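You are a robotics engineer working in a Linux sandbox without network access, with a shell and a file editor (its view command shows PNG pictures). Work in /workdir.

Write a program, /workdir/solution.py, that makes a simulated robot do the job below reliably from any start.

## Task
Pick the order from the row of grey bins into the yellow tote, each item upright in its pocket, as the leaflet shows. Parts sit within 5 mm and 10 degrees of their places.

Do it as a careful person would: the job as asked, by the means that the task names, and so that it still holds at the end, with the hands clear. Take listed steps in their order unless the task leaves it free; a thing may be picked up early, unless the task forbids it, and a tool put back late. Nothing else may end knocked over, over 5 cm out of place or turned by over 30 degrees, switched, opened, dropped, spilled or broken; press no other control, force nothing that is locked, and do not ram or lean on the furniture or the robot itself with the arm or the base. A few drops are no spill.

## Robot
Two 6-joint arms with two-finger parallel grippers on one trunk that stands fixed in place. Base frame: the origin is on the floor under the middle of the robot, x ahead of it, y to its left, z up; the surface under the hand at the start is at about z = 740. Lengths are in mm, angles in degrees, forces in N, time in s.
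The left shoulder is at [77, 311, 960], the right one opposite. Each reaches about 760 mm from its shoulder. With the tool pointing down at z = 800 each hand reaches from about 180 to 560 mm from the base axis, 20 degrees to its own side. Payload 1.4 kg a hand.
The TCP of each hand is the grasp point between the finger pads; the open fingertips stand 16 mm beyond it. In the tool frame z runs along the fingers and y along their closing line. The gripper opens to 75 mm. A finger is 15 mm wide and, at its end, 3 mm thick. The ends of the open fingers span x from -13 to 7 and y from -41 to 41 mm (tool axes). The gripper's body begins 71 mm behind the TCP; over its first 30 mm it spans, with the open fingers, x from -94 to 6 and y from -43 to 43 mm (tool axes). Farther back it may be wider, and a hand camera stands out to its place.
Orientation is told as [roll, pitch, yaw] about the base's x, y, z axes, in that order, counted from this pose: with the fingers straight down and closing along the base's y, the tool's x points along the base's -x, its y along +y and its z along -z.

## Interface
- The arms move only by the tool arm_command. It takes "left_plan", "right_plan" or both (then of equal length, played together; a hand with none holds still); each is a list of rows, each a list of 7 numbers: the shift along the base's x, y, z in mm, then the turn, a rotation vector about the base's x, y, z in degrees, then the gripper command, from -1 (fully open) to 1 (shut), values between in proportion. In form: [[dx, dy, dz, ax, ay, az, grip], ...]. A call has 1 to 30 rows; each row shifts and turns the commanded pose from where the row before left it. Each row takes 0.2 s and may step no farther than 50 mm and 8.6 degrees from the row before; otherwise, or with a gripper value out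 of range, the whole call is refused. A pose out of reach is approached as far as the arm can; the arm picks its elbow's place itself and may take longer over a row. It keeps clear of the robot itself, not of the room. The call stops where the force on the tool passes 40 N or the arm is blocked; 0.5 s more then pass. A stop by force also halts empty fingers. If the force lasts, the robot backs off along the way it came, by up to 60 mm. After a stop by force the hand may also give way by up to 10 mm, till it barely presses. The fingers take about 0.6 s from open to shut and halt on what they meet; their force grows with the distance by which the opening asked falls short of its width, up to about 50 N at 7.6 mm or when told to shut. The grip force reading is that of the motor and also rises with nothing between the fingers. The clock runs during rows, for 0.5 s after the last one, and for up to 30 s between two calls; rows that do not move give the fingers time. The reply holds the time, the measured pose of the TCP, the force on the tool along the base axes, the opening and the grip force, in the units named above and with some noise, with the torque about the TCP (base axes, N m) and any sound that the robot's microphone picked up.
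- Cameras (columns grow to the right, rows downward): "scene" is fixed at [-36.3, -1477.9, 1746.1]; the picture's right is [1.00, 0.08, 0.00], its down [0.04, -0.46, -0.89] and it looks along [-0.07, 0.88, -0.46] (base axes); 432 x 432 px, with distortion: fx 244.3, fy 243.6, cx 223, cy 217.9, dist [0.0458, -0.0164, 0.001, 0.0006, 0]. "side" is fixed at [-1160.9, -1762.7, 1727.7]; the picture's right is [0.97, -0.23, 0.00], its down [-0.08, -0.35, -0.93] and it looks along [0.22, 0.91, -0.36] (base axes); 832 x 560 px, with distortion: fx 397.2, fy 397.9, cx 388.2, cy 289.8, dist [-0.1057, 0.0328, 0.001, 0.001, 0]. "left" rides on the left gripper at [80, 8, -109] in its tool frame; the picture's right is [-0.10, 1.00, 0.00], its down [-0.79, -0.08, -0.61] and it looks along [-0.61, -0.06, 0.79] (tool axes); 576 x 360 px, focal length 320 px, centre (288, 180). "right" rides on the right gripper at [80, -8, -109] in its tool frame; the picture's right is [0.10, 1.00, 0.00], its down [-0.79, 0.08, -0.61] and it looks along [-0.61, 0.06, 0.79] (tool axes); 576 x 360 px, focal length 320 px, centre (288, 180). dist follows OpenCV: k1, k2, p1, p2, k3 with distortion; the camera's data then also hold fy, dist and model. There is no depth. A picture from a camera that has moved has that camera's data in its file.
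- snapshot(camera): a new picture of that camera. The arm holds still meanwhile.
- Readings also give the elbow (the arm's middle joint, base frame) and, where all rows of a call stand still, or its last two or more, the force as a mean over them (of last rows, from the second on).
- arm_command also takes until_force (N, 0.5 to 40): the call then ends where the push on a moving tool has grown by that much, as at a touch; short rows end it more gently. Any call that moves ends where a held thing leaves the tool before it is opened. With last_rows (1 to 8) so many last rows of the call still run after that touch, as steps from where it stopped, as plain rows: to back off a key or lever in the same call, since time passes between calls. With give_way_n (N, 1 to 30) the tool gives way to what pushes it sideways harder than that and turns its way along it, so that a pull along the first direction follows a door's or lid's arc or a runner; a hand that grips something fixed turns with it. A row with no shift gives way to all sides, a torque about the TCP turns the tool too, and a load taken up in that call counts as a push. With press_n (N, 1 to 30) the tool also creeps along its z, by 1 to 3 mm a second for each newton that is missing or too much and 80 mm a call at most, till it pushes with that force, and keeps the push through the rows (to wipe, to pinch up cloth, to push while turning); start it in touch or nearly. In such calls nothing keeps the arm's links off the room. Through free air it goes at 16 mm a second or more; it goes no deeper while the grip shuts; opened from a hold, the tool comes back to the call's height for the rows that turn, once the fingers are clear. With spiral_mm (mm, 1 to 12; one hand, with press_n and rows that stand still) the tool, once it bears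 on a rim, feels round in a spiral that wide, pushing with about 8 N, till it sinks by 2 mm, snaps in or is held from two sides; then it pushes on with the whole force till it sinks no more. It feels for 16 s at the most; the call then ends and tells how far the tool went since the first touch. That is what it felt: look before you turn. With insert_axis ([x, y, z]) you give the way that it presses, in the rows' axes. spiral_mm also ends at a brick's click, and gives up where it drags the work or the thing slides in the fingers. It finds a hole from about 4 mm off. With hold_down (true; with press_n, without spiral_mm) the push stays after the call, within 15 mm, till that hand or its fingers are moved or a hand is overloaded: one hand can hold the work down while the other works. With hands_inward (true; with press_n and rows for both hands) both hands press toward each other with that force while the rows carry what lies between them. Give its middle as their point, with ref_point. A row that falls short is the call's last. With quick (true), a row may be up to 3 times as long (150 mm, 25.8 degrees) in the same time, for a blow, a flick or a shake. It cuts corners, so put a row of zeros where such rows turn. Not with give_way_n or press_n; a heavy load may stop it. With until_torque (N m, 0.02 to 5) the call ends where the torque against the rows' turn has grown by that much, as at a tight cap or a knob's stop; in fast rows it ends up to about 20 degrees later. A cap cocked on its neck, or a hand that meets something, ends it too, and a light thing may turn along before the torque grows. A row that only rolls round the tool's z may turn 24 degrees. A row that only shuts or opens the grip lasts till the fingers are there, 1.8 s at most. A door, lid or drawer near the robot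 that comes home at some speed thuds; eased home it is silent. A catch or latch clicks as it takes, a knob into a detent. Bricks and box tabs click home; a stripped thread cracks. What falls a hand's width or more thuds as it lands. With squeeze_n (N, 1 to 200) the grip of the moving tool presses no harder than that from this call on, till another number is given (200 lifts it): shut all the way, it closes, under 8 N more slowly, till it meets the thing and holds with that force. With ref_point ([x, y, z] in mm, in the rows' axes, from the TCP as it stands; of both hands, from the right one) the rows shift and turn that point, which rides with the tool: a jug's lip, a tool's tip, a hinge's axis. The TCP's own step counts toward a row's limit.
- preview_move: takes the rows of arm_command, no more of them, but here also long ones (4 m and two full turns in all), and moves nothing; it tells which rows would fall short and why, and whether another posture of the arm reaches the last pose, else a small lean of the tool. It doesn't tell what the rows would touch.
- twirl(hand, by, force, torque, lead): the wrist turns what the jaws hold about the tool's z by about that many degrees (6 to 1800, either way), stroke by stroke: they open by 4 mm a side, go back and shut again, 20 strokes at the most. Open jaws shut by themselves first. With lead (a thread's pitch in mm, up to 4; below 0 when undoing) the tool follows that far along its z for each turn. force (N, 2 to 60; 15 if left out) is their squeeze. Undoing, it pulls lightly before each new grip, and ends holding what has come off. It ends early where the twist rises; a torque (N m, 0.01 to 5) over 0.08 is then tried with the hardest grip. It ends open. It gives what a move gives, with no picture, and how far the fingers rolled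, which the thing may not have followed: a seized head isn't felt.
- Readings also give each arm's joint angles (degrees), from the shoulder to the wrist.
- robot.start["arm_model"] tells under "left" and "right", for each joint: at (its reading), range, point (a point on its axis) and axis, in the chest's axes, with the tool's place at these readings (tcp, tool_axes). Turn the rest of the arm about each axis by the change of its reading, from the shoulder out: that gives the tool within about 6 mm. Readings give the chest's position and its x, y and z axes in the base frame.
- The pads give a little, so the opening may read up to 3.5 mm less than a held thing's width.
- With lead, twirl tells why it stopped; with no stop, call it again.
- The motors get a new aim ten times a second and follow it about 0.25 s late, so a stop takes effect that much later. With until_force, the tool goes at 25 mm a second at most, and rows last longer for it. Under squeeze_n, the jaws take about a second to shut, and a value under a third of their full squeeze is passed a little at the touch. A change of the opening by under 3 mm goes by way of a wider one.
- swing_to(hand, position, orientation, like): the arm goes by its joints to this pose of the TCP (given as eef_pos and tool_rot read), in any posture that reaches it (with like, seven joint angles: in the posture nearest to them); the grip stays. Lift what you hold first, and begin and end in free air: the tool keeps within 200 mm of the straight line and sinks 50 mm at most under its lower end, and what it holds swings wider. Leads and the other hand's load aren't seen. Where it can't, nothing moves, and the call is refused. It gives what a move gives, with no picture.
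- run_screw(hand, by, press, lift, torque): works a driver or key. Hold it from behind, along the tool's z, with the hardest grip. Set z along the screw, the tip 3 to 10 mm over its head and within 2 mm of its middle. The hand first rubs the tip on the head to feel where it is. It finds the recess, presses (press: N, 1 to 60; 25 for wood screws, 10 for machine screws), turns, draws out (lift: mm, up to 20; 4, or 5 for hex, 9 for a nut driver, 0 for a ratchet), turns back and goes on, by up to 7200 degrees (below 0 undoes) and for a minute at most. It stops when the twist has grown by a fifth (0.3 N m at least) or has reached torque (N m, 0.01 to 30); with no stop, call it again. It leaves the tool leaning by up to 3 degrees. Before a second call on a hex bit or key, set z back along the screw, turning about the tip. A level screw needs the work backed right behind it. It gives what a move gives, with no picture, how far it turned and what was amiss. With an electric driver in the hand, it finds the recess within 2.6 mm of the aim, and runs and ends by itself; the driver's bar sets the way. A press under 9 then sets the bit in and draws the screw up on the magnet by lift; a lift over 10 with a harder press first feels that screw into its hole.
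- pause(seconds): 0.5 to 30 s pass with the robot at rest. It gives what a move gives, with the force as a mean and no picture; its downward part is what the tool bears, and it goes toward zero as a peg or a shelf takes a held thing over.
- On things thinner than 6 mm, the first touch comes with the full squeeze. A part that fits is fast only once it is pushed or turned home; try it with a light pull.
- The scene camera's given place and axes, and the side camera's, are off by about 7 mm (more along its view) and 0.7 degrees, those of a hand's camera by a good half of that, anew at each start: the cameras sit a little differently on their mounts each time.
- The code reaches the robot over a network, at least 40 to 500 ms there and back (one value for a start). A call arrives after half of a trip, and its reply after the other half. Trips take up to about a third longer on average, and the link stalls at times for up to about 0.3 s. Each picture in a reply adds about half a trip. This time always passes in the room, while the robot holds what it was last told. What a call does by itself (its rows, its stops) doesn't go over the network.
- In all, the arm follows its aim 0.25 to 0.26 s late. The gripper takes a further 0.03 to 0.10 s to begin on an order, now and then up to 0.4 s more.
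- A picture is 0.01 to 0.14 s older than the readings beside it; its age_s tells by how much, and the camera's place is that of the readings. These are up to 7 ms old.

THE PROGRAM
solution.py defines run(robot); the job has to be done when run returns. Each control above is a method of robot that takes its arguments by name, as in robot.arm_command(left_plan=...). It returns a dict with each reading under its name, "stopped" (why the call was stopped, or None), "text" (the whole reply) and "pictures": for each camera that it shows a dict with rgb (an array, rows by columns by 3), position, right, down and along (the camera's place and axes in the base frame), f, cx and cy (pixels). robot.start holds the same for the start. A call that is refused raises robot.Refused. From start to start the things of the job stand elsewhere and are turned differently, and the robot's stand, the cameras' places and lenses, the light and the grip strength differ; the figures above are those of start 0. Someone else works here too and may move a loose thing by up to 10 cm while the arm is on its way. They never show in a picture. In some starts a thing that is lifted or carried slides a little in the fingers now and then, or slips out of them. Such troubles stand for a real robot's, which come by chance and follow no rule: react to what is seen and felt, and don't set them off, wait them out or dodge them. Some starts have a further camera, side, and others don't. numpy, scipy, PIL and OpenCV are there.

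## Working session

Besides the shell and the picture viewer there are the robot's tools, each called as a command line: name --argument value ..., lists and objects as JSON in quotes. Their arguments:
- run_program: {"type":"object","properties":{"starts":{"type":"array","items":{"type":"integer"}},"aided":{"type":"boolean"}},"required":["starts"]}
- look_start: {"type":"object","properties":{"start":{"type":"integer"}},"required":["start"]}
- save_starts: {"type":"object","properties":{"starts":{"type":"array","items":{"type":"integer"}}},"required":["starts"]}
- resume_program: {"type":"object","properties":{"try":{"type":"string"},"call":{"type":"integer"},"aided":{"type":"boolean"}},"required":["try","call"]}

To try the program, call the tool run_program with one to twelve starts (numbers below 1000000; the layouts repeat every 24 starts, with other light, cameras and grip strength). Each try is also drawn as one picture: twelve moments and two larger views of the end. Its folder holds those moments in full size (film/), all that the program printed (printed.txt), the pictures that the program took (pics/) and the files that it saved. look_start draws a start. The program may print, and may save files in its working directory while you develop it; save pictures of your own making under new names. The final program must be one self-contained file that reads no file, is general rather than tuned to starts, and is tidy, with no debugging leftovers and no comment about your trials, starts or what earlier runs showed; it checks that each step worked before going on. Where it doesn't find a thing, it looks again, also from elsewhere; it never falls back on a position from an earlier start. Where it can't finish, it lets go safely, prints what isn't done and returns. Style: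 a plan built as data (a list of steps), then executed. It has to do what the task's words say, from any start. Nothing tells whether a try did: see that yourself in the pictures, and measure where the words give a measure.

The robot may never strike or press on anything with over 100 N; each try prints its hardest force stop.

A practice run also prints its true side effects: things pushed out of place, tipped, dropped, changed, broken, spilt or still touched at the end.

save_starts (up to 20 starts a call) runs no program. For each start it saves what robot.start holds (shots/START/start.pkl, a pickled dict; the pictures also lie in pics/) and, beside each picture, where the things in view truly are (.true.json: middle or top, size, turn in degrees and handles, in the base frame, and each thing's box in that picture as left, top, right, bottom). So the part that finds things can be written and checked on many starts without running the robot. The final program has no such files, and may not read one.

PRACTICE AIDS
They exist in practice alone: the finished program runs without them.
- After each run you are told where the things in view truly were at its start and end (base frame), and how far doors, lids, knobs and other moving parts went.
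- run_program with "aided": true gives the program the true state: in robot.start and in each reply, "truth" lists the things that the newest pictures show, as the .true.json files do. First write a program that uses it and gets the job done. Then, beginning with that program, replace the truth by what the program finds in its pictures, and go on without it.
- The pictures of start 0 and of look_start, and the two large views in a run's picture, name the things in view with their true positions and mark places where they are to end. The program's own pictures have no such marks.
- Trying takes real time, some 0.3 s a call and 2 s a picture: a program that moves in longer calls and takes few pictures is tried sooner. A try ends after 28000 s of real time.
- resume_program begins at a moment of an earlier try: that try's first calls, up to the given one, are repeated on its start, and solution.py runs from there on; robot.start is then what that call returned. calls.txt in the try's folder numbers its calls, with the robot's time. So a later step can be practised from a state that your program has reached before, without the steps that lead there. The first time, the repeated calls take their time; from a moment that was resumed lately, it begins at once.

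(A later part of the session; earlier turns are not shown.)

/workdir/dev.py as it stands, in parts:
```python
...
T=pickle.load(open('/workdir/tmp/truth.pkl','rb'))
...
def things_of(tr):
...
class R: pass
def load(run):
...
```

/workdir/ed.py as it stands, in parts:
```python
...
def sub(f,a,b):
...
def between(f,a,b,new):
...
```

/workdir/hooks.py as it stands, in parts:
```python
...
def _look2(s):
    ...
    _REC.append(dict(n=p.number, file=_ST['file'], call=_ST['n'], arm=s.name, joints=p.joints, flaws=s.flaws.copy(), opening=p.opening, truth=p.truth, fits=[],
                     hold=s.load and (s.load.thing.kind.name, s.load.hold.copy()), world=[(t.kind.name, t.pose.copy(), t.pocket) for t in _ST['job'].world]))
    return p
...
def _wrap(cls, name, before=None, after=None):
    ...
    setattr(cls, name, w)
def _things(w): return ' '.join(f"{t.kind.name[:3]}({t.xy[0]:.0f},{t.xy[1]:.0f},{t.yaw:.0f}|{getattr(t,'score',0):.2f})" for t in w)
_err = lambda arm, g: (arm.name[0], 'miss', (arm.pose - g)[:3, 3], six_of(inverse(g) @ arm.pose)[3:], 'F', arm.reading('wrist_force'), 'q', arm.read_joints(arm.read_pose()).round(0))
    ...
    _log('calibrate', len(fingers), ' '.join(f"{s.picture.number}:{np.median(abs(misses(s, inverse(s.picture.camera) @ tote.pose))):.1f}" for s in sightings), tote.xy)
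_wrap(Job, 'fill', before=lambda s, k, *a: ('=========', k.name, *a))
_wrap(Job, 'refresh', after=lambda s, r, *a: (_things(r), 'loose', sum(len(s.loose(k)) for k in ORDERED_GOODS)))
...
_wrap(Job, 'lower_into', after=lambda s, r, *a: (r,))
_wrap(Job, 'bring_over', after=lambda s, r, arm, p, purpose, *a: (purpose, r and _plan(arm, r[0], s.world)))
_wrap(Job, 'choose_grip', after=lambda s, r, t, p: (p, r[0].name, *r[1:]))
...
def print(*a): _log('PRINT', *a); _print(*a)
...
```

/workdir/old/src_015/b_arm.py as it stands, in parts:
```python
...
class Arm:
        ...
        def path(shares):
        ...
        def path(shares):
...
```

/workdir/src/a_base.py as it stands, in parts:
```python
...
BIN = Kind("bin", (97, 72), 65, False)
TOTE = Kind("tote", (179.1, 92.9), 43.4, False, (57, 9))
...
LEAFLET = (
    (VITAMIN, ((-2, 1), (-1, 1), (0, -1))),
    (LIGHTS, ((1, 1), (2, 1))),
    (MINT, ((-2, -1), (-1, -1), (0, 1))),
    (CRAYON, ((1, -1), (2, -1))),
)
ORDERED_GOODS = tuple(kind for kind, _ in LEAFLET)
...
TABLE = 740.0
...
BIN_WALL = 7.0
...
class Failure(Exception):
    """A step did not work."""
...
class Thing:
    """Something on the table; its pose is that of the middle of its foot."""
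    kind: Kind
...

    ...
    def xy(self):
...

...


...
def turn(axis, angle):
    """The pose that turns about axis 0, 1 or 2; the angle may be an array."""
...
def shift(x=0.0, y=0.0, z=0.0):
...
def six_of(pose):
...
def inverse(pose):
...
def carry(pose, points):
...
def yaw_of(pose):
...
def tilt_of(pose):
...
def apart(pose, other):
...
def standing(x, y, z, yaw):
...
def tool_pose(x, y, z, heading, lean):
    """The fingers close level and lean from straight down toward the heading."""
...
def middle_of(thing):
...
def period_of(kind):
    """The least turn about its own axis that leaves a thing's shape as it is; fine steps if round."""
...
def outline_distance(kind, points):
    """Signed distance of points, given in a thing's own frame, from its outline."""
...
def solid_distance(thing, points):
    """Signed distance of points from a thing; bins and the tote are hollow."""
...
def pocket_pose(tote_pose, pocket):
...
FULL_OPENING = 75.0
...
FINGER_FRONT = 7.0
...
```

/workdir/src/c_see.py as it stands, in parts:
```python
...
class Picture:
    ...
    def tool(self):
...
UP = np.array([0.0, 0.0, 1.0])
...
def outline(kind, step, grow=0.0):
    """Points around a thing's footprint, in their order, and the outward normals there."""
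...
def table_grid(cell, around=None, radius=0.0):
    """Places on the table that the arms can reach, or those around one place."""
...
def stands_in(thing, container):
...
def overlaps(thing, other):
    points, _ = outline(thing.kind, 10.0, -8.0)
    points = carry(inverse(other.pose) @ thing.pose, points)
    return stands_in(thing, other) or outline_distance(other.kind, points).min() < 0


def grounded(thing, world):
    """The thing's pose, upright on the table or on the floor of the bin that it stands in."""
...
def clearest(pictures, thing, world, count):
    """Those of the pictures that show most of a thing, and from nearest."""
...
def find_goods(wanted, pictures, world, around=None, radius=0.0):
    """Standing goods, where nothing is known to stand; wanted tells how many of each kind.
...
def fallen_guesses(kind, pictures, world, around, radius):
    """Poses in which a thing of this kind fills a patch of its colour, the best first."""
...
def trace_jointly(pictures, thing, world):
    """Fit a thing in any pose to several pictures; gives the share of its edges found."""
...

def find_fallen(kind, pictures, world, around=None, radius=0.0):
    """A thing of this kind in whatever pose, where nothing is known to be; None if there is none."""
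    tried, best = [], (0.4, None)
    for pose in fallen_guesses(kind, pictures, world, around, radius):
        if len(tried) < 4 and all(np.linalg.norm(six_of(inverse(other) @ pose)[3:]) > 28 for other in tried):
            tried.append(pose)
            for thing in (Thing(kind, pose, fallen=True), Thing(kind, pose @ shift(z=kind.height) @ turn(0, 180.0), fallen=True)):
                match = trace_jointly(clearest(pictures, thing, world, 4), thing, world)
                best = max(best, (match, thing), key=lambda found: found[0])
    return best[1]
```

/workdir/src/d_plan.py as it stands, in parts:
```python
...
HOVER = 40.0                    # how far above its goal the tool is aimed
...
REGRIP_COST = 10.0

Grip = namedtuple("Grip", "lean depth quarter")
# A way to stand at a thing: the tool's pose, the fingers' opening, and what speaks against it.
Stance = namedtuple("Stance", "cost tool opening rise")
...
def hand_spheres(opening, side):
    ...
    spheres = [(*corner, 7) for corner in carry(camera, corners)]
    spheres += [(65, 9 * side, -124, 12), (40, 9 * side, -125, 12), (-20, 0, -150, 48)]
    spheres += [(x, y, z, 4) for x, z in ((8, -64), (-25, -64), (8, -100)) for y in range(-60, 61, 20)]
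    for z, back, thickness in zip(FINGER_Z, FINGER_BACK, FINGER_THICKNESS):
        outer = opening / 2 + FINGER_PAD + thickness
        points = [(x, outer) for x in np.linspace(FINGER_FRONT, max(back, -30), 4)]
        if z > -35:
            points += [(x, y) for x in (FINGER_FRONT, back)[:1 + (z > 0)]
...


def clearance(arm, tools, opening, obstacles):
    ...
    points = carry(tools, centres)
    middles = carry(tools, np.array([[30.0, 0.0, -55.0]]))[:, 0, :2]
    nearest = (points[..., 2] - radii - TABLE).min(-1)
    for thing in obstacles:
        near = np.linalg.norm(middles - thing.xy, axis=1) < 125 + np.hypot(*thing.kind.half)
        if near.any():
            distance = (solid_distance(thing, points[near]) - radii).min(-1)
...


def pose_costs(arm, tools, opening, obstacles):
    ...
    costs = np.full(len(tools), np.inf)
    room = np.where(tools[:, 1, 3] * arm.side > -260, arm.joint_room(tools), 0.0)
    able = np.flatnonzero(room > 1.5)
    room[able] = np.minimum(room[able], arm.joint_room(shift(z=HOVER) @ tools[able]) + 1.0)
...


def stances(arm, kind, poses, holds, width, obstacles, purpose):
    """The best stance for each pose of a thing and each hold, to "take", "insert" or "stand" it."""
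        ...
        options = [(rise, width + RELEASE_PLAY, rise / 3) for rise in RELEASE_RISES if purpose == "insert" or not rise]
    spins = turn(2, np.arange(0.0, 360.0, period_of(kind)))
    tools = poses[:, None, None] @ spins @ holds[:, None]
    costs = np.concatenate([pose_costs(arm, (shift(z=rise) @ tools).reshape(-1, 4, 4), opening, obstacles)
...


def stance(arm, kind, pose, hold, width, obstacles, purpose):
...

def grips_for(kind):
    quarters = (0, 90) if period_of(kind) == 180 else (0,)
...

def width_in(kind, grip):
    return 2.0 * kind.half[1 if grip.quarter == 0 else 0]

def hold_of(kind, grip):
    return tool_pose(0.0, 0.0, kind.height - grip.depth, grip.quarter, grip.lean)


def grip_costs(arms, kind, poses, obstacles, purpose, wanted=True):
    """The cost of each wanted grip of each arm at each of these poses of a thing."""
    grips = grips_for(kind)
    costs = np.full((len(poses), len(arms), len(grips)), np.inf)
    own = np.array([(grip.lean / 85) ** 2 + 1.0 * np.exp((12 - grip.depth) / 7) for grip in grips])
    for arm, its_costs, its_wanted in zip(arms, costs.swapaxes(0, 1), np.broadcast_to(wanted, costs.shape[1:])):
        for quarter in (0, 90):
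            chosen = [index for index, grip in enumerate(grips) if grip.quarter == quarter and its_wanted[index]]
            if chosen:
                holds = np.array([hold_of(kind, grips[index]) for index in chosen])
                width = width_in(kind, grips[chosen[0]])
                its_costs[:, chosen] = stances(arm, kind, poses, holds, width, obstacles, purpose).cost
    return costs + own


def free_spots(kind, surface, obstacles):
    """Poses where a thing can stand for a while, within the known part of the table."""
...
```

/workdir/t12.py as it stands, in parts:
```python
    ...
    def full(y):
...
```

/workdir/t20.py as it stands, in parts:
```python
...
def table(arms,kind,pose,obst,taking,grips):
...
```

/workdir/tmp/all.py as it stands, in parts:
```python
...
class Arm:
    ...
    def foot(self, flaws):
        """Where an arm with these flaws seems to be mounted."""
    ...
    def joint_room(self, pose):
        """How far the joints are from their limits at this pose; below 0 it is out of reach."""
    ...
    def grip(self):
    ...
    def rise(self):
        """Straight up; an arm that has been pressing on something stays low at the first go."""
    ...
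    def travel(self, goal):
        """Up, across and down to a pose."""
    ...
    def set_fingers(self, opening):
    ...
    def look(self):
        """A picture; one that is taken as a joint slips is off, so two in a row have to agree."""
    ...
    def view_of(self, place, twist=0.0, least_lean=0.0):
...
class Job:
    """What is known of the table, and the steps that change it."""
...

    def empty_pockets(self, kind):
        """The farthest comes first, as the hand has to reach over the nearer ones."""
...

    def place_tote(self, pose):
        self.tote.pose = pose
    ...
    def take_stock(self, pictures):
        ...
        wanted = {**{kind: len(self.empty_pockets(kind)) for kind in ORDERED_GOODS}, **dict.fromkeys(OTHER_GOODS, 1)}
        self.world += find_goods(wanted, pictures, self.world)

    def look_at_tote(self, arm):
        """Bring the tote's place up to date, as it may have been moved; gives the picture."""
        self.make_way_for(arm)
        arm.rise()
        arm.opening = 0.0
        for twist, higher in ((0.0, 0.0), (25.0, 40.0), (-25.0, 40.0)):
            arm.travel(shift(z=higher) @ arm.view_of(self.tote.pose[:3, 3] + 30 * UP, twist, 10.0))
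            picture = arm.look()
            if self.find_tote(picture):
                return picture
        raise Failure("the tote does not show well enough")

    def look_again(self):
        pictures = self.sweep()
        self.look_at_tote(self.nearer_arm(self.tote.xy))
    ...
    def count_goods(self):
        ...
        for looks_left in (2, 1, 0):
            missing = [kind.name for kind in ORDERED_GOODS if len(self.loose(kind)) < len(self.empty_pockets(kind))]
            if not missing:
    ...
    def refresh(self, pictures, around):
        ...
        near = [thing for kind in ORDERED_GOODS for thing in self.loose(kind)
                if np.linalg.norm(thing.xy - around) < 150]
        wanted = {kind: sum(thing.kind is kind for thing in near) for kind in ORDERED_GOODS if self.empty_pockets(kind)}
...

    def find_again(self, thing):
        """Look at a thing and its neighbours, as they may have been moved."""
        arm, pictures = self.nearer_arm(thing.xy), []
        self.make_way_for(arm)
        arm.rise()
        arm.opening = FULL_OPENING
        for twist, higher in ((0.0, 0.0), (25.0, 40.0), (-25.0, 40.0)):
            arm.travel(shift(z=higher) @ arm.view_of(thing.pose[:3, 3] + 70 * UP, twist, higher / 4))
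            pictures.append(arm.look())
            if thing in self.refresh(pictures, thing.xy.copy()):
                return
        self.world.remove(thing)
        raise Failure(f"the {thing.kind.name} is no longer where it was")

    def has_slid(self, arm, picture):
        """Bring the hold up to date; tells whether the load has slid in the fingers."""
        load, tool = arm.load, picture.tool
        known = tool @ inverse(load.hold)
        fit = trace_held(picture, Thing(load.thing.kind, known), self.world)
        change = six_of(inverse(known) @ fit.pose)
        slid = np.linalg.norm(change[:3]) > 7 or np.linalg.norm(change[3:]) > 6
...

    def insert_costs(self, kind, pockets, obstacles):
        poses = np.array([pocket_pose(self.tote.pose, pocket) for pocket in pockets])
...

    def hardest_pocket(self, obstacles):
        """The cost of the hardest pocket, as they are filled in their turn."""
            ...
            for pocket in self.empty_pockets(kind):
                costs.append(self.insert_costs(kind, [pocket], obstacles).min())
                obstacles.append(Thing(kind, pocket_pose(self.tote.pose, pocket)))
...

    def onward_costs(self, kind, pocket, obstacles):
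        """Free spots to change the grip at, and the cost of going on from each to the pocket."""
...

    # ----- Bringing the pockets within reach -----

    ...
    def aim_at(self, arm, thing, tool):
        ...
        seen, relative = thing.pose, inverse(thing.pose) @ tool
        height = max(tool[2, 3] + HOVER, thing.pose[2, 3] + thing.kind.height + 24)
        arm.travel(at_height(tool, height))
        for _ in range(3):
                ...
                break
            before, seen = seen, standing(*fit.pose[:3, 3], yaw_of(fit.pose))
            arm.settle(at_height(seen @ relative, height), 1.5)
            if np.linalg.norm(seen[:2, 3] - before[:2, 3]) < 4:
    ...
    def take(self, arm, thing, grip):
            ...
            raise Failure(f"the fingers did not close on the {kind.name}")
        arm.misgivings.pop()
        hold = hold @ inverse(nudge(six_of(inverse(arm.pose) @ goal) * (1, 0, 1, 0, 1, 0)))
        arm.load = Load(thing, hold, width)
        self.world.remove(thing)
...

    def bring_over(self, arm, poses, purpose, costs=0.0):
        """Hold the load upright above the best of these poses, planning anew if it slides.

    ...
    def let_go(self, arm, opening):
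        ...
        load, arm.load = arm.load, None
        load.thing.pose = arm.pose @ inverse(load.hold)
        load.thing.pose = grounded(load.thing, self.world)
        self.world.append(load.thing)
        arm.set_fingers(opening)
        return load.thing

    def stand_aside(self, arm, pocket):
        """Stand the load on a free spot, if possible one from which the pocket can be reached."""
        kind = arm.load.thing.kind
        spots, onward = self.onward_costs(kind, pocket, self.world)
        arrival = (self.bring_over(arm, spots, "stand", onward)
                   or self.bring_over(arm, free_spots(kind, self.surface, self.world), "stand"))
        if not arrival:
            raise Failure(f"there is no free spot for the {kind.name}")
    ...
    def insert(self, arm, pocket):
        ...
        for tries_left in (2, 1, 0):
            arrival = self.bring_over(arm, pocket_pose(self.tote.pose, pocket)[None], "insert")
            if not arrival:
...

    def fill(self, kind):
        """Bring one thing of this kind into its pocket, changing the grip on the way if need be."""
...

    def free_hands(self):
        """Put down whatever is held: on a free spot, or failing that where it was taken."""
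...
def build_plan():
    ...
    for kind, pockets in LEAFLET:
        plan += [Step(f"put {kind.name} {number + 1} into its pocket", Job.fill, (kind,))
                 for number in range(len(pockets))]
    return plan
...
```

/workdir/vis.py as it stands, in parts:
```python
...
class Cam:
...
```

```bash
cd /workdir && cp -r src old/src_023a && cat ed.py && cat t28.py && cat mkexp.py && sed -n 1,80p dev.py
```

```text
A,B,C,D,E='/workdir/src/a_base.py','/workdir/src/b_arm.py','/workdir/src/c_see.py','/workdir/src/d_plan.py','/workdir/src/e_job.py'
H='/workdir/hooks.py'
def sub(f,a,b):
    s=open(f).read(); assert s.count(a)==1,(f,a,s.count(a)); open(f,'w').write(s.replace(a,b))
def between(f,a,b,new):
    s=open(f).read(); assert s.count(a)==1,(f,a,s.count(a)); i=s.index(a); j=s.index(b,i+1) if b else len(s); open(f,'w').write(s[:i]+new+s[j:])
from dev import *
for s in map(int,sys.argv[1:]):
    r=R(); r.start=pickle.load(open(f'shots/{s}/start.pkl','rb')); j=Job(r); j.world=things_of(T[s]); j.tote=[t for t in j.world if t.kind is TOTE][0]
    j.surface=cv2.convexHull(np.concatenate([carry(t.pose,outline(t.kind,20.)[0])[:,:2] for t in j.world]).astype('f4')); o=[]; t0=time.time(); j.homes=np.array([b.xy for b in [j.tote,*j.loose(BIN)]])
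    def pull(box):
        way=j.room_to_pull(box)
        arms,places,depth=(j.arms,np.arange(100,161,10),9.3) if box is j.tote else ([j.nearer_arm(box.xy)],np.arange(-40,41,5),18.)
        hooks=[j.hook_for(a,box,way,places,depth) for a in arms]
        if way<5 or any(np.isinf(h.cost) for h in hooks): o.append(f'NO{box.kind.name}{way}'); return False
        o.append(f'[{j.hardest_pocket(j.world):.1f}]PULL {box.kind.name}{way:.0f}'+''.join(f'({180-tilt_of(h.tool):.0f},{h.cost:.0f},{h.tool[1,3]-box.xy[1]:.0f})' for h in hooks))
        for t in [t for t in j.world if stands_in(t,box)]: t.pose=shift(-0.8*way)@t.pose
        return True
    j.pull=pull; j.ease_reach(); o.append(f'[{j.hardest_pocket(j.world):.1f}]')
    for kind,ps in LEAFLET:
        for _ in ps:
            if not j.loose(kind): o.append('?'); continue
            t,p=j.choose_thing(kind); oth=j.without(t)
            tk=grip_costs(j.arms,kind,t.pose[None],oth,'take')[0]; ins=grip_costs(j.arms,kind,pocket_pose(j.tote.pose,p)[None],oth,'insert')[0]
            try: a,g,d=j.choose_grip(t,p); i=(j.arms.index(a),grips_for(kind).index(g)); o.append(f"{a.name[0]}{g.lean}/{g.depth}{'' if d else 'R'}:{tk[i]:.0f}+{ins[i] if d else ins.min():.0f}")
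            except Failure: o.append(f'FAIL:{tk.min():.0f}+{ins.min():.0f}')
            t.pocket=p; t.pose=pocket_pose(j.tote.pose,p)
    print(s,' '.join(o),f'{time.time()-t0:.0f}s',flush=True)
# mkexp.py RUN PIC body.py : solution.py = src + state of that picture + body (defines go(job, robot))
import sys,glob,pickle,numpy as np
run,n=sys.argv[1],int(sys.argv[2]); d=pickle.load(open(f'/workdir/runs/{run}/rec.pkl','rb')); r=d['rec'][n-1]
src=''.join(open(f).read() for f in sorted(glob.glob('/workdir/src/[a-z]_*.py')))
L=lambda a: f'np.array({np.asarray(a).tolist()})'
src+=f'''
np.set_printoptions(precision=1,suppress=True,linewidth=200)
def run(robot):
    KN={{k.name:k for k in (*ORDERED_GOODS,*OTHER_GOODS,BIN,TOTE)}}
    reply=robot.pause(seconds=0.5); job=Job.__new__(Job); job.arms=[]; job.asides=cycle((0.,9.,-8.))
    for name,mount,flaws in (('left',{L(d['mounts']['left'])},{L(d['flaws']['left'])}),('right',{L(d['mounts']['right'])},{L(d['flaws']['right'])})):
        a=Arm.__new__(Arm); a.robot,a.name,a.side=robot,name,1 if name=='left' else -1; a.base=shift(60.,300.*a.side,960.)
        a.flaws,a.mount,a.reply,a.load,a.keep_out,a.misgivings=flaws,mount,reply,None,0.,[]; a.opening=min(a.reading('width'),75.); job.arms.append(a)
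    job.world=[{','.join(f"Thing(KN[{k!r}],{L(p)},{pk})" for k,p,pk in r['world'])}]; job.tote=job.world[0]; job.tote_home=job.tote.xy.copy()
    job.surface=cv2.convexHull(np.concatenate([carry(t.pose,outline(t.kind,20.)[0])[:,:2] for t in job.world]).astype('f4'))
    arm=job.arms[{int(r['arm']=='right')}]
'''
if r['hold']: src+=f"    arm.load=Load(Thing(KN[{r['hold'][0]!r}],np.eye(4)),{L(r['hold'][1])},44.); arm.opening=0.\n"
src+='    go(job,robot,arm)\n'+open(sys.argv[3]).read()
open('/workdir/solution.py','w').write(src)
import pickle,sys,time,itertools,glob
_src=''.join(open(f).read() for f in sorted(glob.glob('/workdir/src/[a-z]_*.py')))
open('/workdir/tmp/all.py','w').write(_src)
exec(compile(_src,'/workdir/tmp/all.py','exec'))
np.set_printoptions(linewidth=220,suppress=True,precision=1)
cv2.setNumThreads(1)
T=pickle.load(open('/workdir/tmp/truth.pkl','rb'))
KN={k.name:k for k in(VITAMIN,LIGHTS,MINT,CRAYON,*OTHER_GOODS)}; KN['order tote']=TOTE
def things_of(tr):
    o=[]
    for t in tr:
        k=BIN if 'pick bin' in t['name'] else KN.get(t['name'])
        if k: o.append(Thing(k,standing(*t['centre'][:2],t['foot_top_z'][0],t['yaw'])))
    return o
class R: pass
def load(run):
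    s=int(run.split('start')[1]); r=R(); r.start=pickle.load(open(f'shots/{s}/start.pkl','rb')); arms=[Arm(r,'left'),Arm(r,'right')]
    L=pickle.load(open(f'runs/{run}/log.pkl','rb')); P=[]
    for i,l in enumerate(L):
        if l['kind']=='snap':
            arm=arms[l['hand']=='right']; arm.reply=L[i-1]; P.append(Picture(arm,l['pictures'][l['hand']]))
    return arms,P,things_of(T[s])
def show(p,thing,world,fit,held=False,size=300):
    t=Thing(thing.kind,fit.pose,thing.pocket); pts,px,n=visible_edges(p,t,[w for w in world if w is not thing],held)
    if not len(px): px=p.project(np.array([[0,0,0.],[0,0,86]]),inverse(p.camera)@t.pose)
    c=(px.min(0)+px.max(0))/2; k=size/(np.ptp(px,axis=0).max()+30); M=np.array([[-k,0,size/2+k*c[0]],[0,-k,size/2+k*c[1]]])
    im=cv2.warpAffine(np.clip(p.rgb*1.3,0,255).astype('u1'),M,(size,size),flags=cv2.INTER_CUBIC)
    for q in px: cv2.circle(im,tuple((M@[*q,1]).round().astype(int).tolist()),1,(255,0,255),-1)
    if fit.sighting:
        for q in fit.sighting.found: cv2.circle(im,tuple((M@[*q,1]).round().astype(int).tolist()),1,(0,255,255),-1)
    cv2.putText(im,f'{fit.match:.2f}',(3,15),0,.5,(255,255,255)); return im
def sheet(ims,cols,path='/workdir/tmp/m.png'):
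    ims=list(ims)+[0*ims[0]]*(-len(ims)%cols)
    cv2.imwrite(path,np.vstack([np.hstack(ims[i:i+cols]) for i in range(0,len(ims),cols)])[...,::-1])
import json
def replay(run):
    """Pictures of a hooks run; each has .rec, .world, and its arm has the flaws of that moment."""
    import copy
    d=pickle.load(open(f'/workdir/runs/{run}/rec.pkl','rb')); s=int(run.split('start')[1])
    r=R(); r.start=pickle.load(open('/workdir/shots/0/start.pkl','rb'))
    fs=[f for f in sorted(glob.glob(f'/workdir/runs/{run}/pics/*.png')) if not f.split('/')[-1].startswith('000')]
    arms={n:Arm(r,n) for n in('left','right')}
    for n,a in arms.items(): a.mount=d['mounts'][n]; a.flaws=d['flaws'][n].copy()
    if int(run[:3])<=21:
        for a in arms.values():
            q=ADJUSTED_AT*(-a.side,1,1,1,1,1); f=a.flaws
            f[10:13]=(nudge(f[FOOT])@forward_kinematics(q+a.joint_errors(q,f))-forward_kinematics(q))[:3,3]
    def get(n):
        rec=d['rec'][n-1]; f=fs[rec.get('file',n-1)]; j=json.load(open(f[:-4]+'.json')); j['rgb']=cv2.imread(f)[...,::-1]
        p=Picture(arms[rec['arm']],j); p.joints=rec['joints']; p.opening=rec['opening']; p.rec=rec; p.number=n
        p.world=[Thing(BIN if k=='bin' else TOTE if k=='tote' else KN[k],pose,pk) for k,pose,pk in rec['world']]
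        return p
    get.d=d; get.arms=arms
    return get
def overlay(p,world=None,k=1.0):
    im=np.ascontiguousarray(np.clip(p.rgb*1.3,0,255).astype('u1'))
    for t in world or p.world:
        pts=outline(t.kind,4.0)[0]+t.kind.height*UP; v=inverse(p.camera)@t.pose
        pts=pts[carry(v,pts)[:,2]>20]
        for q in p.project(pts,v):
            if abs(q).max()<2000: cv2.circle(im,tuple(q.round().astype(int).tolist()),1,(255,0,255),-1)
    im=im[::-1,::-1].copy(); cv2.putText(im,str(p.number),(4,16),0,.55,(255,255,0),2)
    return cv2.resize(im,None,fx=k,fy=k,interpolation=cv2.INTER_AREA)
```

```bash
cd /workdir && cat > /tmp/e1.py <<'EOF'
import sys; sys.path.insert(0,'/workdir')
from ed import *
sub(A,'''    """Something on the table; its pose is that of the middle of its foot."""''',
 '''    """Something on the table, with the pose of the middle of its foot.

    A thing counts as fallen unless it stands on the table, in a bin or in its pocket.
    """''')
# --- seeing
sub(C,'''    points, _ = outline(thing.kind, 10.0, -8.0)
    points = carry(inverse(other.pose) @ thing.pose, points)
    return stands_in(thing, other) or outline_distance(other.kind, points).min() < 0
''','''    points = carry(thing.pose, outline(thing.kind, 10.0, -8.0)[0] + 20 * UP)
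    if other.fallen:
        return solid_distance(other, points).min() < 0
    return stands_in(thing, other) or outline_distance(other.kind, carry(inverse(other.pose), points)).min() < 0
''')
between(C,'def find_fallen(',None,'''def find_fallen(kind, pictures, world, around=None, radius=0.0):
    """A thing of this kind in whatever pose, where nothing is known to be; None if there is none."""
    tried, best, thing = [], 0.4, None
    for pose in fallen_guesses(kind, pictures, world, around, radius):
        if len(tried) < 4 and all(np.linalg.norm(six_of(inverse(other) @ pose)[3:]) > 28 for other in tried):
            tried.append(pose)
            for ends in (np.eye(4), shift(z=kind.height) @ turn(0, 180.0)):
                candidate = Thing(kind, pose @ ends, fallen=True)
                match = trace_jointly(clearest(pictures, candidate, world, 4), candidate, world)
                if match > best:
                    best, thing = match, candidate
    if thing and kind.round:
        axis = thing.pose[:3, 2]
        thing.pose = standing(*thing.pose[:3, 3], np.degrees(np.arctan2(axis[1], axis[0]))) @ turn(1, tilt_of(thing.pose))
    return thing
''')
# --- planning
sub(D,'''Grip = namedtuple("Grip", "lean depth quarter")
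''','''# The hand's lean from the thing's axis, the TCP's depth below the top, the side, and how far
# the TCP stays short of the axis.
Grip = namedtuple("Grip", "lean depth quarter short")
''')
sub(D,'''    spheres += [(65, 9 * side, -124, 12), (40, 9 * side, -125, 12), (-20, 0, -150, 48)]
    spheres += [(x, y, z, 4) for x, z in ((8, -64), (-25, -64), (8, -100)) for y in range(-60, 61, 20)]
''','''    spheres += [(65, 9 * side, -124, 12), (40, 9 * side, -125, 12), (-20, 0, -150, 48), (-44, 0, -166, 45)]
    spheres += [(x, y, z, 4) for x, z in ((8, -100), (8, -64), (-25, -64), (-60, -64), (-90, -64))
                for y in range(-60, 61, 20)]
''')
sub(D,'''        points = [(x, outer) for x in np.linspace(FINGER_FRONT, max(back, -30), 4)]
''','''        points = [(x, outer) for x in np.linspace(FINGER_FRONT, back, 4)]
''')
sub(D,'''        near = np.linalg.norm(middles - thing.xy, axis=1) < 125 + np.hypot(*thing.kind.half)
''','''        near = np.linalg.norm(middles - middle_of(thing)[:2, 3], axis=1) < 140 + np.hypot(*thing.kind.half)
''')
sub(D,'''    middles = carry(tools, np.array([[30.0, 0.0, -55.0]]))[:, 0, :2]''','''    middles = carry(tools, np.array([[10.0, 0.0, -70.0]]))[:, 0, :2]''')
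sub(D,'''    room = np.where(tools[:, 1, 3] * arm.side > -260, arm.joint_room(tools), 0.0)
    able''','''    room = np.zeros(len(tools))
    able = (tools[:, 1, 3] * arm.side > -260) & (abs(tools[:, 2, 1]) < 0.3) & (tools[:, 2, 2] < 0)
    room[able] = arm.joint_room(tools[able])
    able''')
sub(D,'''    spins = turn(2, np.arange(0.0, 360.0, period_of(kind)))
''','''    spins = turn(2, np.arange(0.0, 360.0, 180.0 if kind.round and tilt_of(poses[0]) > 30 else period_of(kind)))
''')
between(D,'def grips_for(','def width_in(','''def grips_for(kind, fallen=False):
    """A standing thing is taken by its top; a fallen one anywhere, with the fingers off the floor."""
    quarters = (0, 90) if period_of(kind) == 180 else (0,)
    if not fallen:
        return [Grip(lean, depth, quarter, 0.0)
                for quarter in quarters for lean in range(0, 71, 5) for depth in (6, 12, 18, 25, 32)]
    return [Grip(lean, depth, quarter, (28 - kind.half[quarter // 90]) * np.sin(np.radians(lean)))
            for quarter in quarters for lean in range(-120, 121, 10) for depth in (15, 28, 43, 58, 71)
            if abs(np.cos(np.radians(lean))) * (depth if abs(lean) < 90 else kind.height - depth) < 33]


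''')
between(D,'def hold_of(','def free_spots(','''def hold_of(kind, grip):
    return turn(2, grip.quarter) @ tool_pose(-grip.short, 0.0, kind.height - grip.depth, 0.0, grip.lean)


def grip_costs(arms, kind, grips, poses, obstacles, purpose, wanted=True):
    """The cost of each wanted grip of each arm at each of these poses of a thing."""
    costs = np.full((len(poses), len(arms), len(grips)), np.inf)
    own = np.array([(grip.lean / 85) ** 2 + np.exp((12 - grip.depth) / 7) for grip in grips])
    for arm, its_costs, its_wanted in zip(arms, costs.swapaxes(0, 1), np.broadcast_to(wanted, costs.shape[1:])):
        for quarter in (0, 90):
            chosen = [index for index, grip in enumerate(grips) if grip.quarter == quarter and its_wanted[index]]
            if chosen and len(poses):
                holds = np.array([hold_of(kind, grips[index]) for index in chosen])
                width = width_in(kind, grips[chosen[0]])
                its_costs[:, chosen] = stances(arm, kind, poses, holds, width, obstacles, purpose).cost
    return costs + own


''')
between(D,'def free_spots(',None,'''def free_spots(kind, surface, obstacles, lying=False):
    """Poses where a thing can stand or lie for a while, within the known part of the table."""
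    places = table_grid(25.0).reshape(-1, 2)
    places = places[[cv2.pointPolygonTest(surface, tuple(place), True) > 25 for place in places]]
    floors = np.array([shift(*grounded(Thing(kind, shift(*place)), obstacles)[:3, 3]) for place in places])
    if lying:
        side = shift(z=kind.half[1]) @ turn(1, 90.0) @ turn(2, 0.0 if kind.round else 90.0) @ shift(z=-kind.height / 2)
        poses = floors[:, None] @ turn(2, np.arange(0.0, 360.0, 20.0)) @ side
    else:
        poses = floors[:, None] @ turn(2, np.arange(0.0, period_of(kind), 15.0))
    poses = poses.reshape(-1, 4, 4)
    points = carry(poses, np.outer((22, 45, 68), UP)) * (1, 1, 0) + (TABLE + 30) * UP
    gaps = np.min([-abs(outline_distance(BIN, carry(inverse(thing.pose), points))) * 0 + solid_distance(thing, points)
                   for thing in obstacles], (0, 2))
    return poses[gaps > np.hypot(*kind.half) + 12]
''')
EOF
python3 /tmp/e1.py && sed -n '/^def solid_distance/,/^def pocket_pose/p' src/a_base.py
```

```text
def solid_distance(thing, points):
    """Signed distance of points from a thing; bins and the tote are hollow."""
    local = (points - thing.pose[:3, 3]) @ thing.pose[:3, :3]
    side, height = outline_distance(thing.kind, local), local[..., 2]
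    above = height - thing.kind.height
    if thing.kind not in (BIN, TOTE):
        return box_distance(side, np.maximum(above, -height))
    rim = box_distance(abs(side + BIN_WALL / 2) - BIN_WALL / 2, above)
    return np.minimum(rim, box_distance(side, height - (FOAM_TOP if thing.kind is TOTE else BIN_FLOOR)))


def pocket_pose(tote_pose, pocket):
```

```bash
cd /workdir && cat > /tmp/e2.py <<'EOF'
import sys; sys.path.insert(0,'/workdir')
from ed import *
between(D,'def free_spots(',None,'''def free_spots(kind, surface, obstacles, lying=False):
    """Poses where a thing can stand or lie for a while, within the known part of the table."""
    places = table_grid(25.0).reshape(-1, 2)
    places = places[[cv2.pointPolygonTest(surface, tuple(place), True) > 25 for place in places]]
    floors = np.array([grounded(Thing(kind, shift(*place)), obstacles) for place in places])
    turns = turn(2, np.arange(0.0, period_of(kind), 15.0))
    if lying:
        turns = np.concatenate([turn(2, np.arange(0.0, 360.0, 20.0)) @ shift(-kind.height / 2, 0.0, kind.half[quarter // 90])
                                @ turn(1, 90.0) @ turn(2, quarter) for quarter in quarters_of(kind)])
    poses = (floors[:, None] @ turns).reshape(-1, 4, 4)
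    points = carry(poses, np.outer((22, 45, 68), UP))
    points[..., 2] = TABLE + 25
    gaps = np.min([solid_distance(thing, points) if thing.kind is not BIN else
                   abs(outline_distance(BIN, carry(inverse(thing.pose), points)) + BIN_WALL / 2) - BIN_WALL / 2
                   for thing in obstacles], (0, 2))
    return poses[gaps > np.hypot(*kind.half) + 12]
''')
sub(D,'''def grips_for(kind, fallen=False):
    """A standing thing is taken by its top; a fallen one anywhere, with the fingers off the floor."""
    quarters = (0, 90) if period_of(kind) == 180 else (0,)
''','''def quarters_of(kind):
    return (0, 90) if period_of(kind) == 180 else (0,)


def grips_for(kind, fallen=False):
    """A standing thing is taken by its top; a fallen one anywhere, with the fingers off the floor."""
    quarters = quarters_of(kind)
''')
# ---- job
sub(E,'''        self.world += find_goods(wanted, pictures, self.world)

''','''        self.world += find_goods(wanted, pictures, self.world)
        for kind in ORDERED_GOODS:
            while self.missing(kind) and self.add_stray(find_fallen(kind, pictures, self.world)):
                pass

    def add_stray(self, thing):
        """Enter a thing that was found in some pose: in its pocket, standing or fallen."""
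        if thing:
            for pocket in self.empty_pockets(thing.kind):
                pose = pocket_pose(self.tote.pose, pocket)
                if apart(pose, thing.pose) < 10 and tilt_of(thing.pose) < 10:
                    thing.pose, thing.pocket, thing.fallen = pose, pocket, False
            self.world.append(thing)
        return thing

''')
sub(E,'''    def place_tote(self, pose):''','''    def missing(self, kind):
        return len(self.loose(kind)) < len(self.empty_pockets(kind))

    def place_tote(self, pose):''')
sub(E,'''if len(self.loose(kind)) < len(self.empty_pockets(kind))]''','''if self.missing(kind)]''')
sub(E,'''                if np.linalg.norm(thing.xy - around) < 150]''','''                if np.linalg.norm(thing.xy - around) < 150 and not thing.fallen]''')
between(E,'    def find_again(','    def has_slid(','''    def find_again(self, thing):
        """Look at a thing and its neighbours, as they may have been moved."""
        place = carry(thing.pose, (thing.kind.height / 2 if thing.fallen else 70) * UP)[0]
        arm, pictures = self.nearer_arm(place[:2]), []
        self.make_way_for(arm)
        arm.rise()
        arm.opening = 0.0 if thing.fallen else FULL_OPENING
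        for twist, higher in ((0.0, 0.0), (25.0, 40.0), (-25.0, 40.0)):
            arm.travel(shift(z=higher) @ arm.view_of(place, twist, higher / 4))
            pictures.append(arm.look())
            if thing in self.refresh(pictures, place[:2]):
                return
        self.world.remove(thing)
        found = thing.fallen and find_fallen(thing.kind, pictures, self.world, place[:2], 90.0)
        if not found:
            raise Failure(f"the {thing.kind.name} is no longer where it was")
        thing.pose = found.pose
        self.world.append(thing)

''')
between(E,'    def insert_costs(','    def hardest_pocket(','''    def insert_costs(self, kind, pocket, obstacles, fallen=False):
        pose = pocket_pose(self.tote.pose, pocket)
        return grip_costs(self.arms, kind, grips_for(kind, fallen), pose[None], obstacles, "insert")[0]

''')
sub(E,'self.insert_costs(kind, [pocket], obstacles).min())','self.insert_costs(kind, pocket, obstacles).min())')
between(E,'    def onward_costs(','    # ----- Bringing the pockets','''    def standing_spots(self, kind, pocket, obstacles):
        """Free spots to change the grip at, and the cost of going on from each to the pocket."""
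        insert, spots = self.insert_costs(kind, pocket, obstacles), free_spots(kind, self.surface, obstacles)
        easiest = np.isfinite(insert) & (insert <= np.sort(insert)[:, 7:8])
        onward = grip_costs(self.arms, kind, grips_for(kind), spots, obstacles, "take", easiest) + insert
        return cheapest(spots, onward.min((1, 2)))

    def lying_spots(self, kind, obstacles):
        """Free spots to lay a thing at, and the cost of taking it there so that it can be stood up."""
        spots = free_spots(kind, self.surface, obstacles, lying=True)
        grips = [grip for grip in grips_for(kind, fallen=True) if grip.lean in (40, 50, 60) and grip.depth == 15]
        return cheapest(spots, grip_costs(self.arms, kind, grips, spots, obstacles, "take").min((1, 2)))

    def routes(self, thing, pocket):
        """For each arm and grip, the cost of bringing a thing into a pocket: at once, and in stages."""
        kind, others, grips = thing.kind, self.without(thing), grips_for(thing.kind, thing.fallen)
        take = grip_costs(self.arms, kind, grips, thing.pose[None], others, "take")[0]
        direct = take + self.insert_costs(kind, pocket, others, thing.fallen)
        staged = take + (4 * REGRIP_COST if thing.fallen else np.inf)
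        if direct.min() > take.min() + self.insert_costs(kind, pocket, others).min() + REGRIP_COST:
            spots, onward = self.standing_spots(kind, pocket, others)
            usual = [abs(grip.lean) <= 70 and grip.lean % 10 == 0 and grip.depth in (15, 25, 28) for grip in grips]
            stand = grip_costs(self.arms, kind, grips, spots, others, "stand",
                               np.isfinite(take) & (usual | (take == take.min(1, keepdims=True))))
            staged = np.minimum(staged, take + (stand + onward[:, None, None]).min(0) + REGRIP_COST / 2)
        return np.array([direct, staged])

    def choose_thing(self, kind):
        """The thing for the next pocket, such that the rest of its kind have good ways too."""
        things = self.loose(kind)
        pockets = self.empty_pockets(kind)[:len(things)]
        if len(things) == 1:
            return things[0], pockets[0]
        costs = np.array([[min(self.routes(thing, pocket).min(), 1e3) for thing in things] for pocket in pockets])
        costs[0] *= 1.5
        return things[linear_sum_assignment(costs)[1][0]], pockets[0]

    def choose_grip(self, thing, pocket):
        """The arm and the grip to take a thing with, and whether they bring it into the pocket."""
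        costs = self.routes(thing, pocket)
        if not np.isfinite(costs.min()):
            raise Failure(f"there is no way to bring the {thing.kind.name} into its pocket")
        staged, arm, grip = np.unravel_index(costs.argmin(), costs.shape)
        return self.arms[arm], grips_for(thing.kind, thing.fallen)[grip], not staged

''')
open(D,'a').write('''

def cheapest(spots, costs):
    """The spots that cost least, with their costs; one at least, even if it won't do."""
    best = np.argsort(costs)[:np.clip(np.isfinite(costs).sum(), 1, 200)]
    return spots[best], costs[best]
''')
sub(E,'''        height = max(tool[2, 3] + HOVER, thing.pose[2, 3] + thing.kind.height + 24)
''','''        height = max(tool[2, 3] + HOVER, middle_of(thing)[2, 3] + thing.kind.height / 2 + 24)
''')
sub(E,'''            before, seen = seen, standing(*fit.pose[:3, 3], yaw_of(fit.pose))
''','''            before, seen = seen, fit.pose if thing.fallen else standing(*fit.pose[:3, 3], yaw_of(fit.pose))
''')
sub(E,'''        arm.misgivings.pop()
''','''        arm.misgivings.pop()
        thing.pose = goal @ inverse(hold)
''')
sub(E,'''        load.thing.pose = arm.pose @ inverse(load.hold)
        load.thing.pose = grounded(load.thing, self.world)
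        self.world.append(load.thing)
        arm.set_fingers(opening)
        return load.thing
''','''        thing = load.thing
        thing.pose = arm.pose @ inverse(load.hold)
        thing.fallen = tilt_of(thing.pose) > 25
        if not thing.fallen:
            thing.pose = grounded(thing, self.world)
        self.world.append(thing)
        arm.set_fingers(opening)
        return thing
''')
sub(E,'''        """Stand the load on a free spot, if possible one from which the pocket can be reached."""
        kind = arm.load.thing.kind
        spots, onward = self.onward_costs(kind, pocket, self.world)
        arrival = (self.bring_over(arm, spots, "stand", onward)
                   or self.bring_over(arm, free_spots(kind, self.surface, self.world), "stand"))
''','''        """Put the load on a free spot, from which it can go on to the pocket if possible.

        What the hold doesn't allow to stand up is laid so that another grip does.
        """
        kind = arm.load.thing.kind
        arrival = (self.bring_over(arm, "stand", *self.standing_spots(kind, pocket, self.world))
                   or self.bring_over(arm, "stand", free_spots(kind, self.surface, self.world))
                   or self.bring_over(arm, "stand", *self.lying_spots(kind, self.world)))
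''')
sub(E,'def bring_over(self, arm, poses, purpose, costs=0.0):\n        """Hold the load upright above','def bring_over(self, arm, purpose, poses, costs=0.0):\n        """Hold the load above')
sub(E,'self.bring_over(arm, pocket_pose(self.tote.pose, pocket)[None], "insert")','self.bring_over(arm, "insert", pocket_pose(self.tote.pose, pocket)[None])')
between(E,'    def fill(self','    def free_hands(','''    def fill(self, kind, count):
        """Bring goods of a kind into their pockets till so many are there; the grip may change on the way."""
        for _ in range(5):
            if not self.loose(kind) and self.pocketed(kind) < count:
                self.look_again()
            if self.pocketed(kind) >= count:
                return
            if not self.loose(kind):
                raise Failure(f"no {kind.name} is to be seen")
            thing, pocket = self.choose_thing(kind)
            self.find_again(thing)
            arm, grip, direct = self.choose_grip(thing, pocket)
            self.take(arm, thing, grip)
            if direct and self.insert(arm, pocket):
                return self.check_pocket(arm, thing)
            self.stand_aside(arm, pocket)
        raise Failure(f"the {kind.name} does not get into its pocket")

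''')
sub(E,'''    def empty_pockets(self, kind):''','''    def pocketed(self, kind):
        return sum(thing.kind is kind for thing in self.world if thing.pocket)

    def empty_pockets(self, kind):''')
sub(E,'''        plan += [Step(f"put {kind.name} {number + 1} into its pocket", Job.fill, (kind,))
                 for number in range(len(pockets))]''','''        plan += [Step(f"put {kind.name} {count} into its pocket", Job.fill, (kind, count))
                 for count in range(1, len(pockets) + 1)]''')
sub(H,"lambda s, r, arm, p, purpose, *a: (purpose,","lambda s, r, arm, purpose, p, *a: (purpose, len(p), round(float(tilt_of(p[0]))),")
sub(H,"world=[(t.kind.name, t.pose.copy(), t.pocket) for t in _ST['job'].world]))","world=[(t.kind.name, t.pose.copy(), t.pocket) for t in _ST['job'].world], fallen=[t.fallen for t in _ST['job'].world]))")
sub(H,'''def _things(w): return ' '.join(f"{t.kind.name[:3]}({t.xy[0]:.0f},{t.xy[1]:.0f},{t.yaw:.0f}|''','''def _things(w): return ' '.join(f"{t.kind.name[:3]}{'/FALLEN%.0f' % tilt_of(t.pose) if t.fallen else ''}({t.xy[0]:.0f},{t.xy[1]:.0f},{t.yaw:.0f}|''')
sub(H,"_wrap(Job, 'fill',","_wrap(Job, 'find_again', after=lambda s, r, t: (_things([t]), middle_of(t)[:3, 3], t.pose[:3, 2] * 10))\n_wrap(Job, 'choose_thing', after=lambda s, r, k: (_things(r[:1]), r[1]))\n_wrap(Job, 'fill',")
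sub('/workdir/t28.py',"tk=grip_costs(j.arms,kind,t.pose[None],oth,'take')[0]; ins=grip_costs(j.arms,kind,pocket_pose(j.tote.pose,p)[None],oth,'insert')[0]","tk=grip_costs(j.arms,kind,grips_for(kind),t.pose[None],oth,'take')[0]; ins=j.insert_costs(kind,p,oth)")
EOF
python3 /tmp/e2.py && (python3 t28.py 9 0 1 3 4 6 & python3 t28.py 8 12 17 15 16 19; wait)
```

```text
9 [4.3] l40/25:0+1 l40/25:1+1 l30/25:0+0 l65/12:3+9 l55/12:3+5 l50/18:2+1 l30/25:1+1 l20/18:2+1 l50/25:1+1 r65/12:4+4 30s
8 [inf]PULL tote39(28,3,131)(38,3,-140) [10.0]PULL tote7(22,2,121)(32,2,-138) NOtote2.0 [7.3] l55/18:2+2 l55/32:2+1 l45/18:6+1 r60/12:3+3 l5/32R:0+7 l65/6:3+7 l40/25:1+1 l40/25:2+1 r35/32R:0+1 r50/6:3+5 39s
0 [3.5] l40/25:0+0 l35/25:0+1 l25/25:1+1 r50/25:3+1 r55/6:4+4 l50/18:3+2 l25/25:1+1 r65/25:2+6 r40/12:5+1 l45/6:3+5 45s
12 [7.3]PULL tote43(22,2,127)(24,2,-133) [3.5] l50/25:1+1 l40/25:0+1 l40/18:2+1 r45/18:1+1 r55/18:1+2 l55/18:2+2 l35/25:1+1 l60/6:5+3 r30/25:0+1 r40/18:1+4 40s
17 [inf]PULL tote43(36,3,131)(32,2,-131) [9.1]PULL tote9(28,2,130)(24,2,-130) NOtote2.0 [8.7] l60/25:1+1 l60/12:3+5 l50/12:1+3 r60/12:3+2 r55/18:3+2 r65/12:2+9 l40/25:1+1 l55/18:2+3 r40/18:2+1 r40/18:2+4 49s
15 [1.7] l45/25:0+1 l50/32:1+1 l35/25:0+0 r40/25:0+1 r30/18:1+2 l55/18:1+2 l25/18:2+1 r40/25:1+1 r25/32:0+1 r40/12:3+2 23s
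1 [10.9]PULL tote31(18,1,129)(30,5,-162) [inf]PULL bin43(6,1,2) [4.5] l50/25:1+1 l45/12:3+1 l25/25:1+1 l60/12:4+4 l55/6:4+4 l50/18:1+1 l25/18:1+1 r40/25R:1+1 r40/25:2+2 r55/6:6+6 94s
16 [1.8] l40/25:0+1 l40/25:0+1 l50/6:8+3 l50/25:1+1 r45/25:3+2 l40/12:2+2 l20/25:1+0 r50/18:1+2 r35/32:1+1 r25/32:1+1 64s
3 [1.8] l35/25:0+1 l35/25:0+1 l20/18:2+0 l35/25:2+1 l45/6:4+3 l35/25:1+2 l5/12:2+1 l55/6:4+3 l30/18:1+1 r40/32:1+1 58s
19 [3.4] l40/25:0+0 l40/25:0+1 l30/25:1+1 l15/32:0+0 l10/25:1+0 r50/18:1+1 l50/25:1+1 l25/25:0+0 l55/18:4+1 r10/32R:0+3 38s
4 [3.5] l40/25:0+1 l35/25:0+0 l45/25:1+1 l10/32:0+0 l25/25:1+1 r25/25:0+1 r20/25:1+0 r15/25:1+0 r60/12:6+3 r45/12:2+4 42s
6 [5.4] l55/25:1+1 l60/12:2+4 l45/12:3+2 l45/32R:1+1 r50/18:4+2 r60/12:2+5 r60/25:3+3 r60/6:5+4 r35/18:1+1 r30/6:6+5 19s
```

```bash
cd /workdir && cat > t70.py <<'EOF'
from dev import *
rng=np.random.default_rng(int(sys.argv[1]))
def lying(kind,xy,hd,world):
    q=rng.choice(quarters_of(kind)); f=grounded(Thing(kind,shift(*xy)),world)
    return Thing(kind,f@turn(2,hd)@shift(-kind.height/2,0,kind.half[q//90])@turn(1,90.)@turn(2,q),fallen=True)
def body(t): return carry(t.pose,np.concatenate([outline(t.kind,8.,-1.)[0]+h*UP for h in np.linspace(1,t.kind.height-1,8)]))
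def best(j,arm,kind,hold,width,poses,costs=0.):
    pl=stances(arm,kind,poses,hold[None],width,j.world,'stand'); tot=pl.cost[:,0]+costs
    return (pl.tool[tot.argmin(),0]@inverse(hold),tot.min()) if np.isfinite(tot.min()) else None
for it in range(int(sys.argv[2])):
    s=rng.choice([0,2,3,4,5,6,7,9,10,11,13,14,15,16,18,19,20,21,22,23])
    r=R(); r.start=pickle.load(open(f'shots/0/start.pkl','rb')); j=Job(r); j.world=things_of(T[s]); j.tote=[t for t in j.world if t.kind is TOTE][0]
    j.surface=cv2.convexHull(np.concatenate([carry(t.pose,outline(t.kind,20.)[0])[:,:2] for t in j.world]).astype('f4')); t0=time.time()
    order=[(k,i) for k,ps in LEAFLET for i in range(len(ps))]; n=rng.integers(10)
    for k,_ in order[:n]:
        if j.loose(k): t=j.loose(k)[rng.integers(len(j.loose(k)))]; t.pocket=j.empty_pockets(k)[0]; t.pose=pocket_pose(j.tote.pose,t.pocket)
    k=order[n][0]
    if not j.loose(k): continue
    t=j.loose(k)[rng.integers(len(j.loose(k)))]; j.world.remove(t); f=None
    for _ in range(300):
        hd=rng.uniform(0,360); c=lying(k,t.xy+rng.normal(0,15,2)+45*turn(2,hd)[:2,0],hd,j.world)
        if min(solid_distance(o,body(c)).min() for o in j.world)>0: f=c; break
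    if f is None: print(s,k.name,'no room to fall'); continue
    j.world.append(f); o=[]
    while len(j.loose(k))>1:
        t,p=j.choose_thing(k)
        if t is f: break
        t.pocket=p; t.pose=pocket_pose(j.tote.pose,p)
    p=j.empty_pockets(k)[0]; o.append(f'{middle_of(f)[:2,3]} hd{hd:.0f}')
    for _ in range(4):
        try: a,g,d=j.choose_grip(f,p)
        except Failure: o.append('NOWAY'); break
        h,w=hold_of(k,g),width_in(k,g); st=stance(a,k,f.pose,h,w,j.without(f),'take')
        o.append(f"{a.name[0]}{g.lean}/{g.depth}:{st.cost:.0f}")
        if d: o.append('IN'); break
        j.world.remove(f)
        b=best(j,a,k,h,w,*j.standing_spots(k,p,j.world)) or best(j,a,k,h,w,free_spots(k,j.surface,j.world)) or best(j,a,k,h,w,*j.lying_spots(k,j.world))
        if not b: o.append('NOSPOT'); break
        f.pose=b[0]; f.fallen=tilt_of(f.pose)>25; j.world.append(f); o.append(f"{'lay' if f.fallen else 'stand'}{middle_of(f)[:2,3]}:{b[1]:.0f}")
    print(s,k.name[:5],' '.join(o),f'{time.time()-t0:.0f}s',flush=True)
EOF
python3 t70.py 1 18 & python3 t70.py 2 18; wait
```

```text
20 vitam [627.  305.6] hd293 l-120/71:2 NOSPOT 5s
11 mint  [401.3 -78.6] hd342 r70/28:2 IN 10s
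20 mint  [ 570.9 -232.3] hd237 r-40/28:1 stand[345. 105.]:1 l0/25:0 IN 7s
6 mint  [ 547.1 -215.2] hd115 r-90/71:3 lay[ 545. -445.]:9 r70/15:3 IN 3s
6 crayo [ 416.2 -632. ] hd271 r90/71:0 lay[ 545. -445.]:6 r-60/28:1 stand[ 395. -545.]:6 r35/18:0 IN 5s
19 vitam [363.6 403.8] hd48 l90/58:1 lay[320. -95.]:3 l50/28:2 IN 6s
11 mint  [ 315.3 -107.5] hd175 l60/28:4 IN 7s
14 mint  [373.8  26. ] hd318 r-50/28:2 stand[320. -95.]:2 l20/25:0 IN 13s
6 vitam [606.4 387.3] hd349 l110/71:0 NOSPOT 9s
5 mint  [ 379.8 -121.6] hd102 l-50/15:5 IN 10s
10 mint  [ 711.9 -242.6] hd14 NOWAY 3s
22 fairy [562.  358.7] hd170 l-50/28:1 stand[370. 105.]:4 l55/18:0 IN 6s
13 vitam [575.2 417.3] hd264 l70/15:1 IN 15s
0 crayo [ 325.4 -287.3] hd266 NOWAY 2s
2 crayo [ 404.2 -534.1] hd8 r120/71:4 NOSPOT 1s
20 mint  [ 628.6 -181.8] hd347 r120/43:6 lay[345. 180.]:3 l60/28:1 IN 12s
6 crayo [ 363.5 -559.3] hd188 r-40/28:1 stand[ 395. -545.]:5 r35/18:0 IN 3s
6 fairy [442.1  89.4] hd331 l110/43:5 lay[570. 330.]:5 l60/15:2 stand[420.  80.]:3 r55/18:0 IN 3s
5 fairy [403.1  89.1] hd340 l90/71:0 lay[320. 155.]:3 l60/28:1 stand[345.  55.]:2 r45/25:0 IN 3s
0 fairy [342.3 187.2] hd85 NOWAY 0s
7 fairy [427.4 254.5] hd137 l-60/28:1 stand[420. 280.]:8 l60/12:1 IN 2s
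2 mint  [ 636.3 -365.1] hd299 r120/71:2 NOSPOT 6s
5 fairy [327.7 150.2] hd114 l-70/15:1 stand[320. 180.]:5 r45/25:0 IN 1s
14 fairy [343.4 224.8] hd28 NOWAY 1s
6 vitam [334.5 182.7] hd283 NOWAY 0s
13 mint  [363.8   5.4] hd142 NOWAY 1s
0 crayo [ 330.3 -285.2] hd279 NOWAY 0s
20 mint  [ 564.2 -240.4] hd237 r-40/28:1 stand[345. 105.]:1 l0/25:0 IN 12s
11 crayo [ 591.2 -276.3] hd175 r-60/28:1 stand[345. -70.]:3 r25/32:0 IN 5s
14 vitam [634.9 357.4] hd243 l-50/43:8 stand[345. -20.]:2 l20/25:0 IN 18s
15 vitam [665.9 271.1] hd330 l120/71:1 lay[520. 230.]:4 l60/28:2 IN 10s
3 fairy [365.5 244.5] hd80 l-60/15:3 stand[545. 480.]:4 l45/25:0 IN 2s
2 mint  [ 451.4 -173.2] hd263 NOWAY 0s
9 fairy [414.8 259. ] hd331 l100/71:2 lay[420. 405.]:3 l50/15:2 IN 1s
4 vitam [592.3 230.7] hd56 l-90/71:1 lay[545. 305.]:4 l50/15:2 IN 26s
18 mint  [ 314.  -214.4] hd287 NOWAY 1s
```

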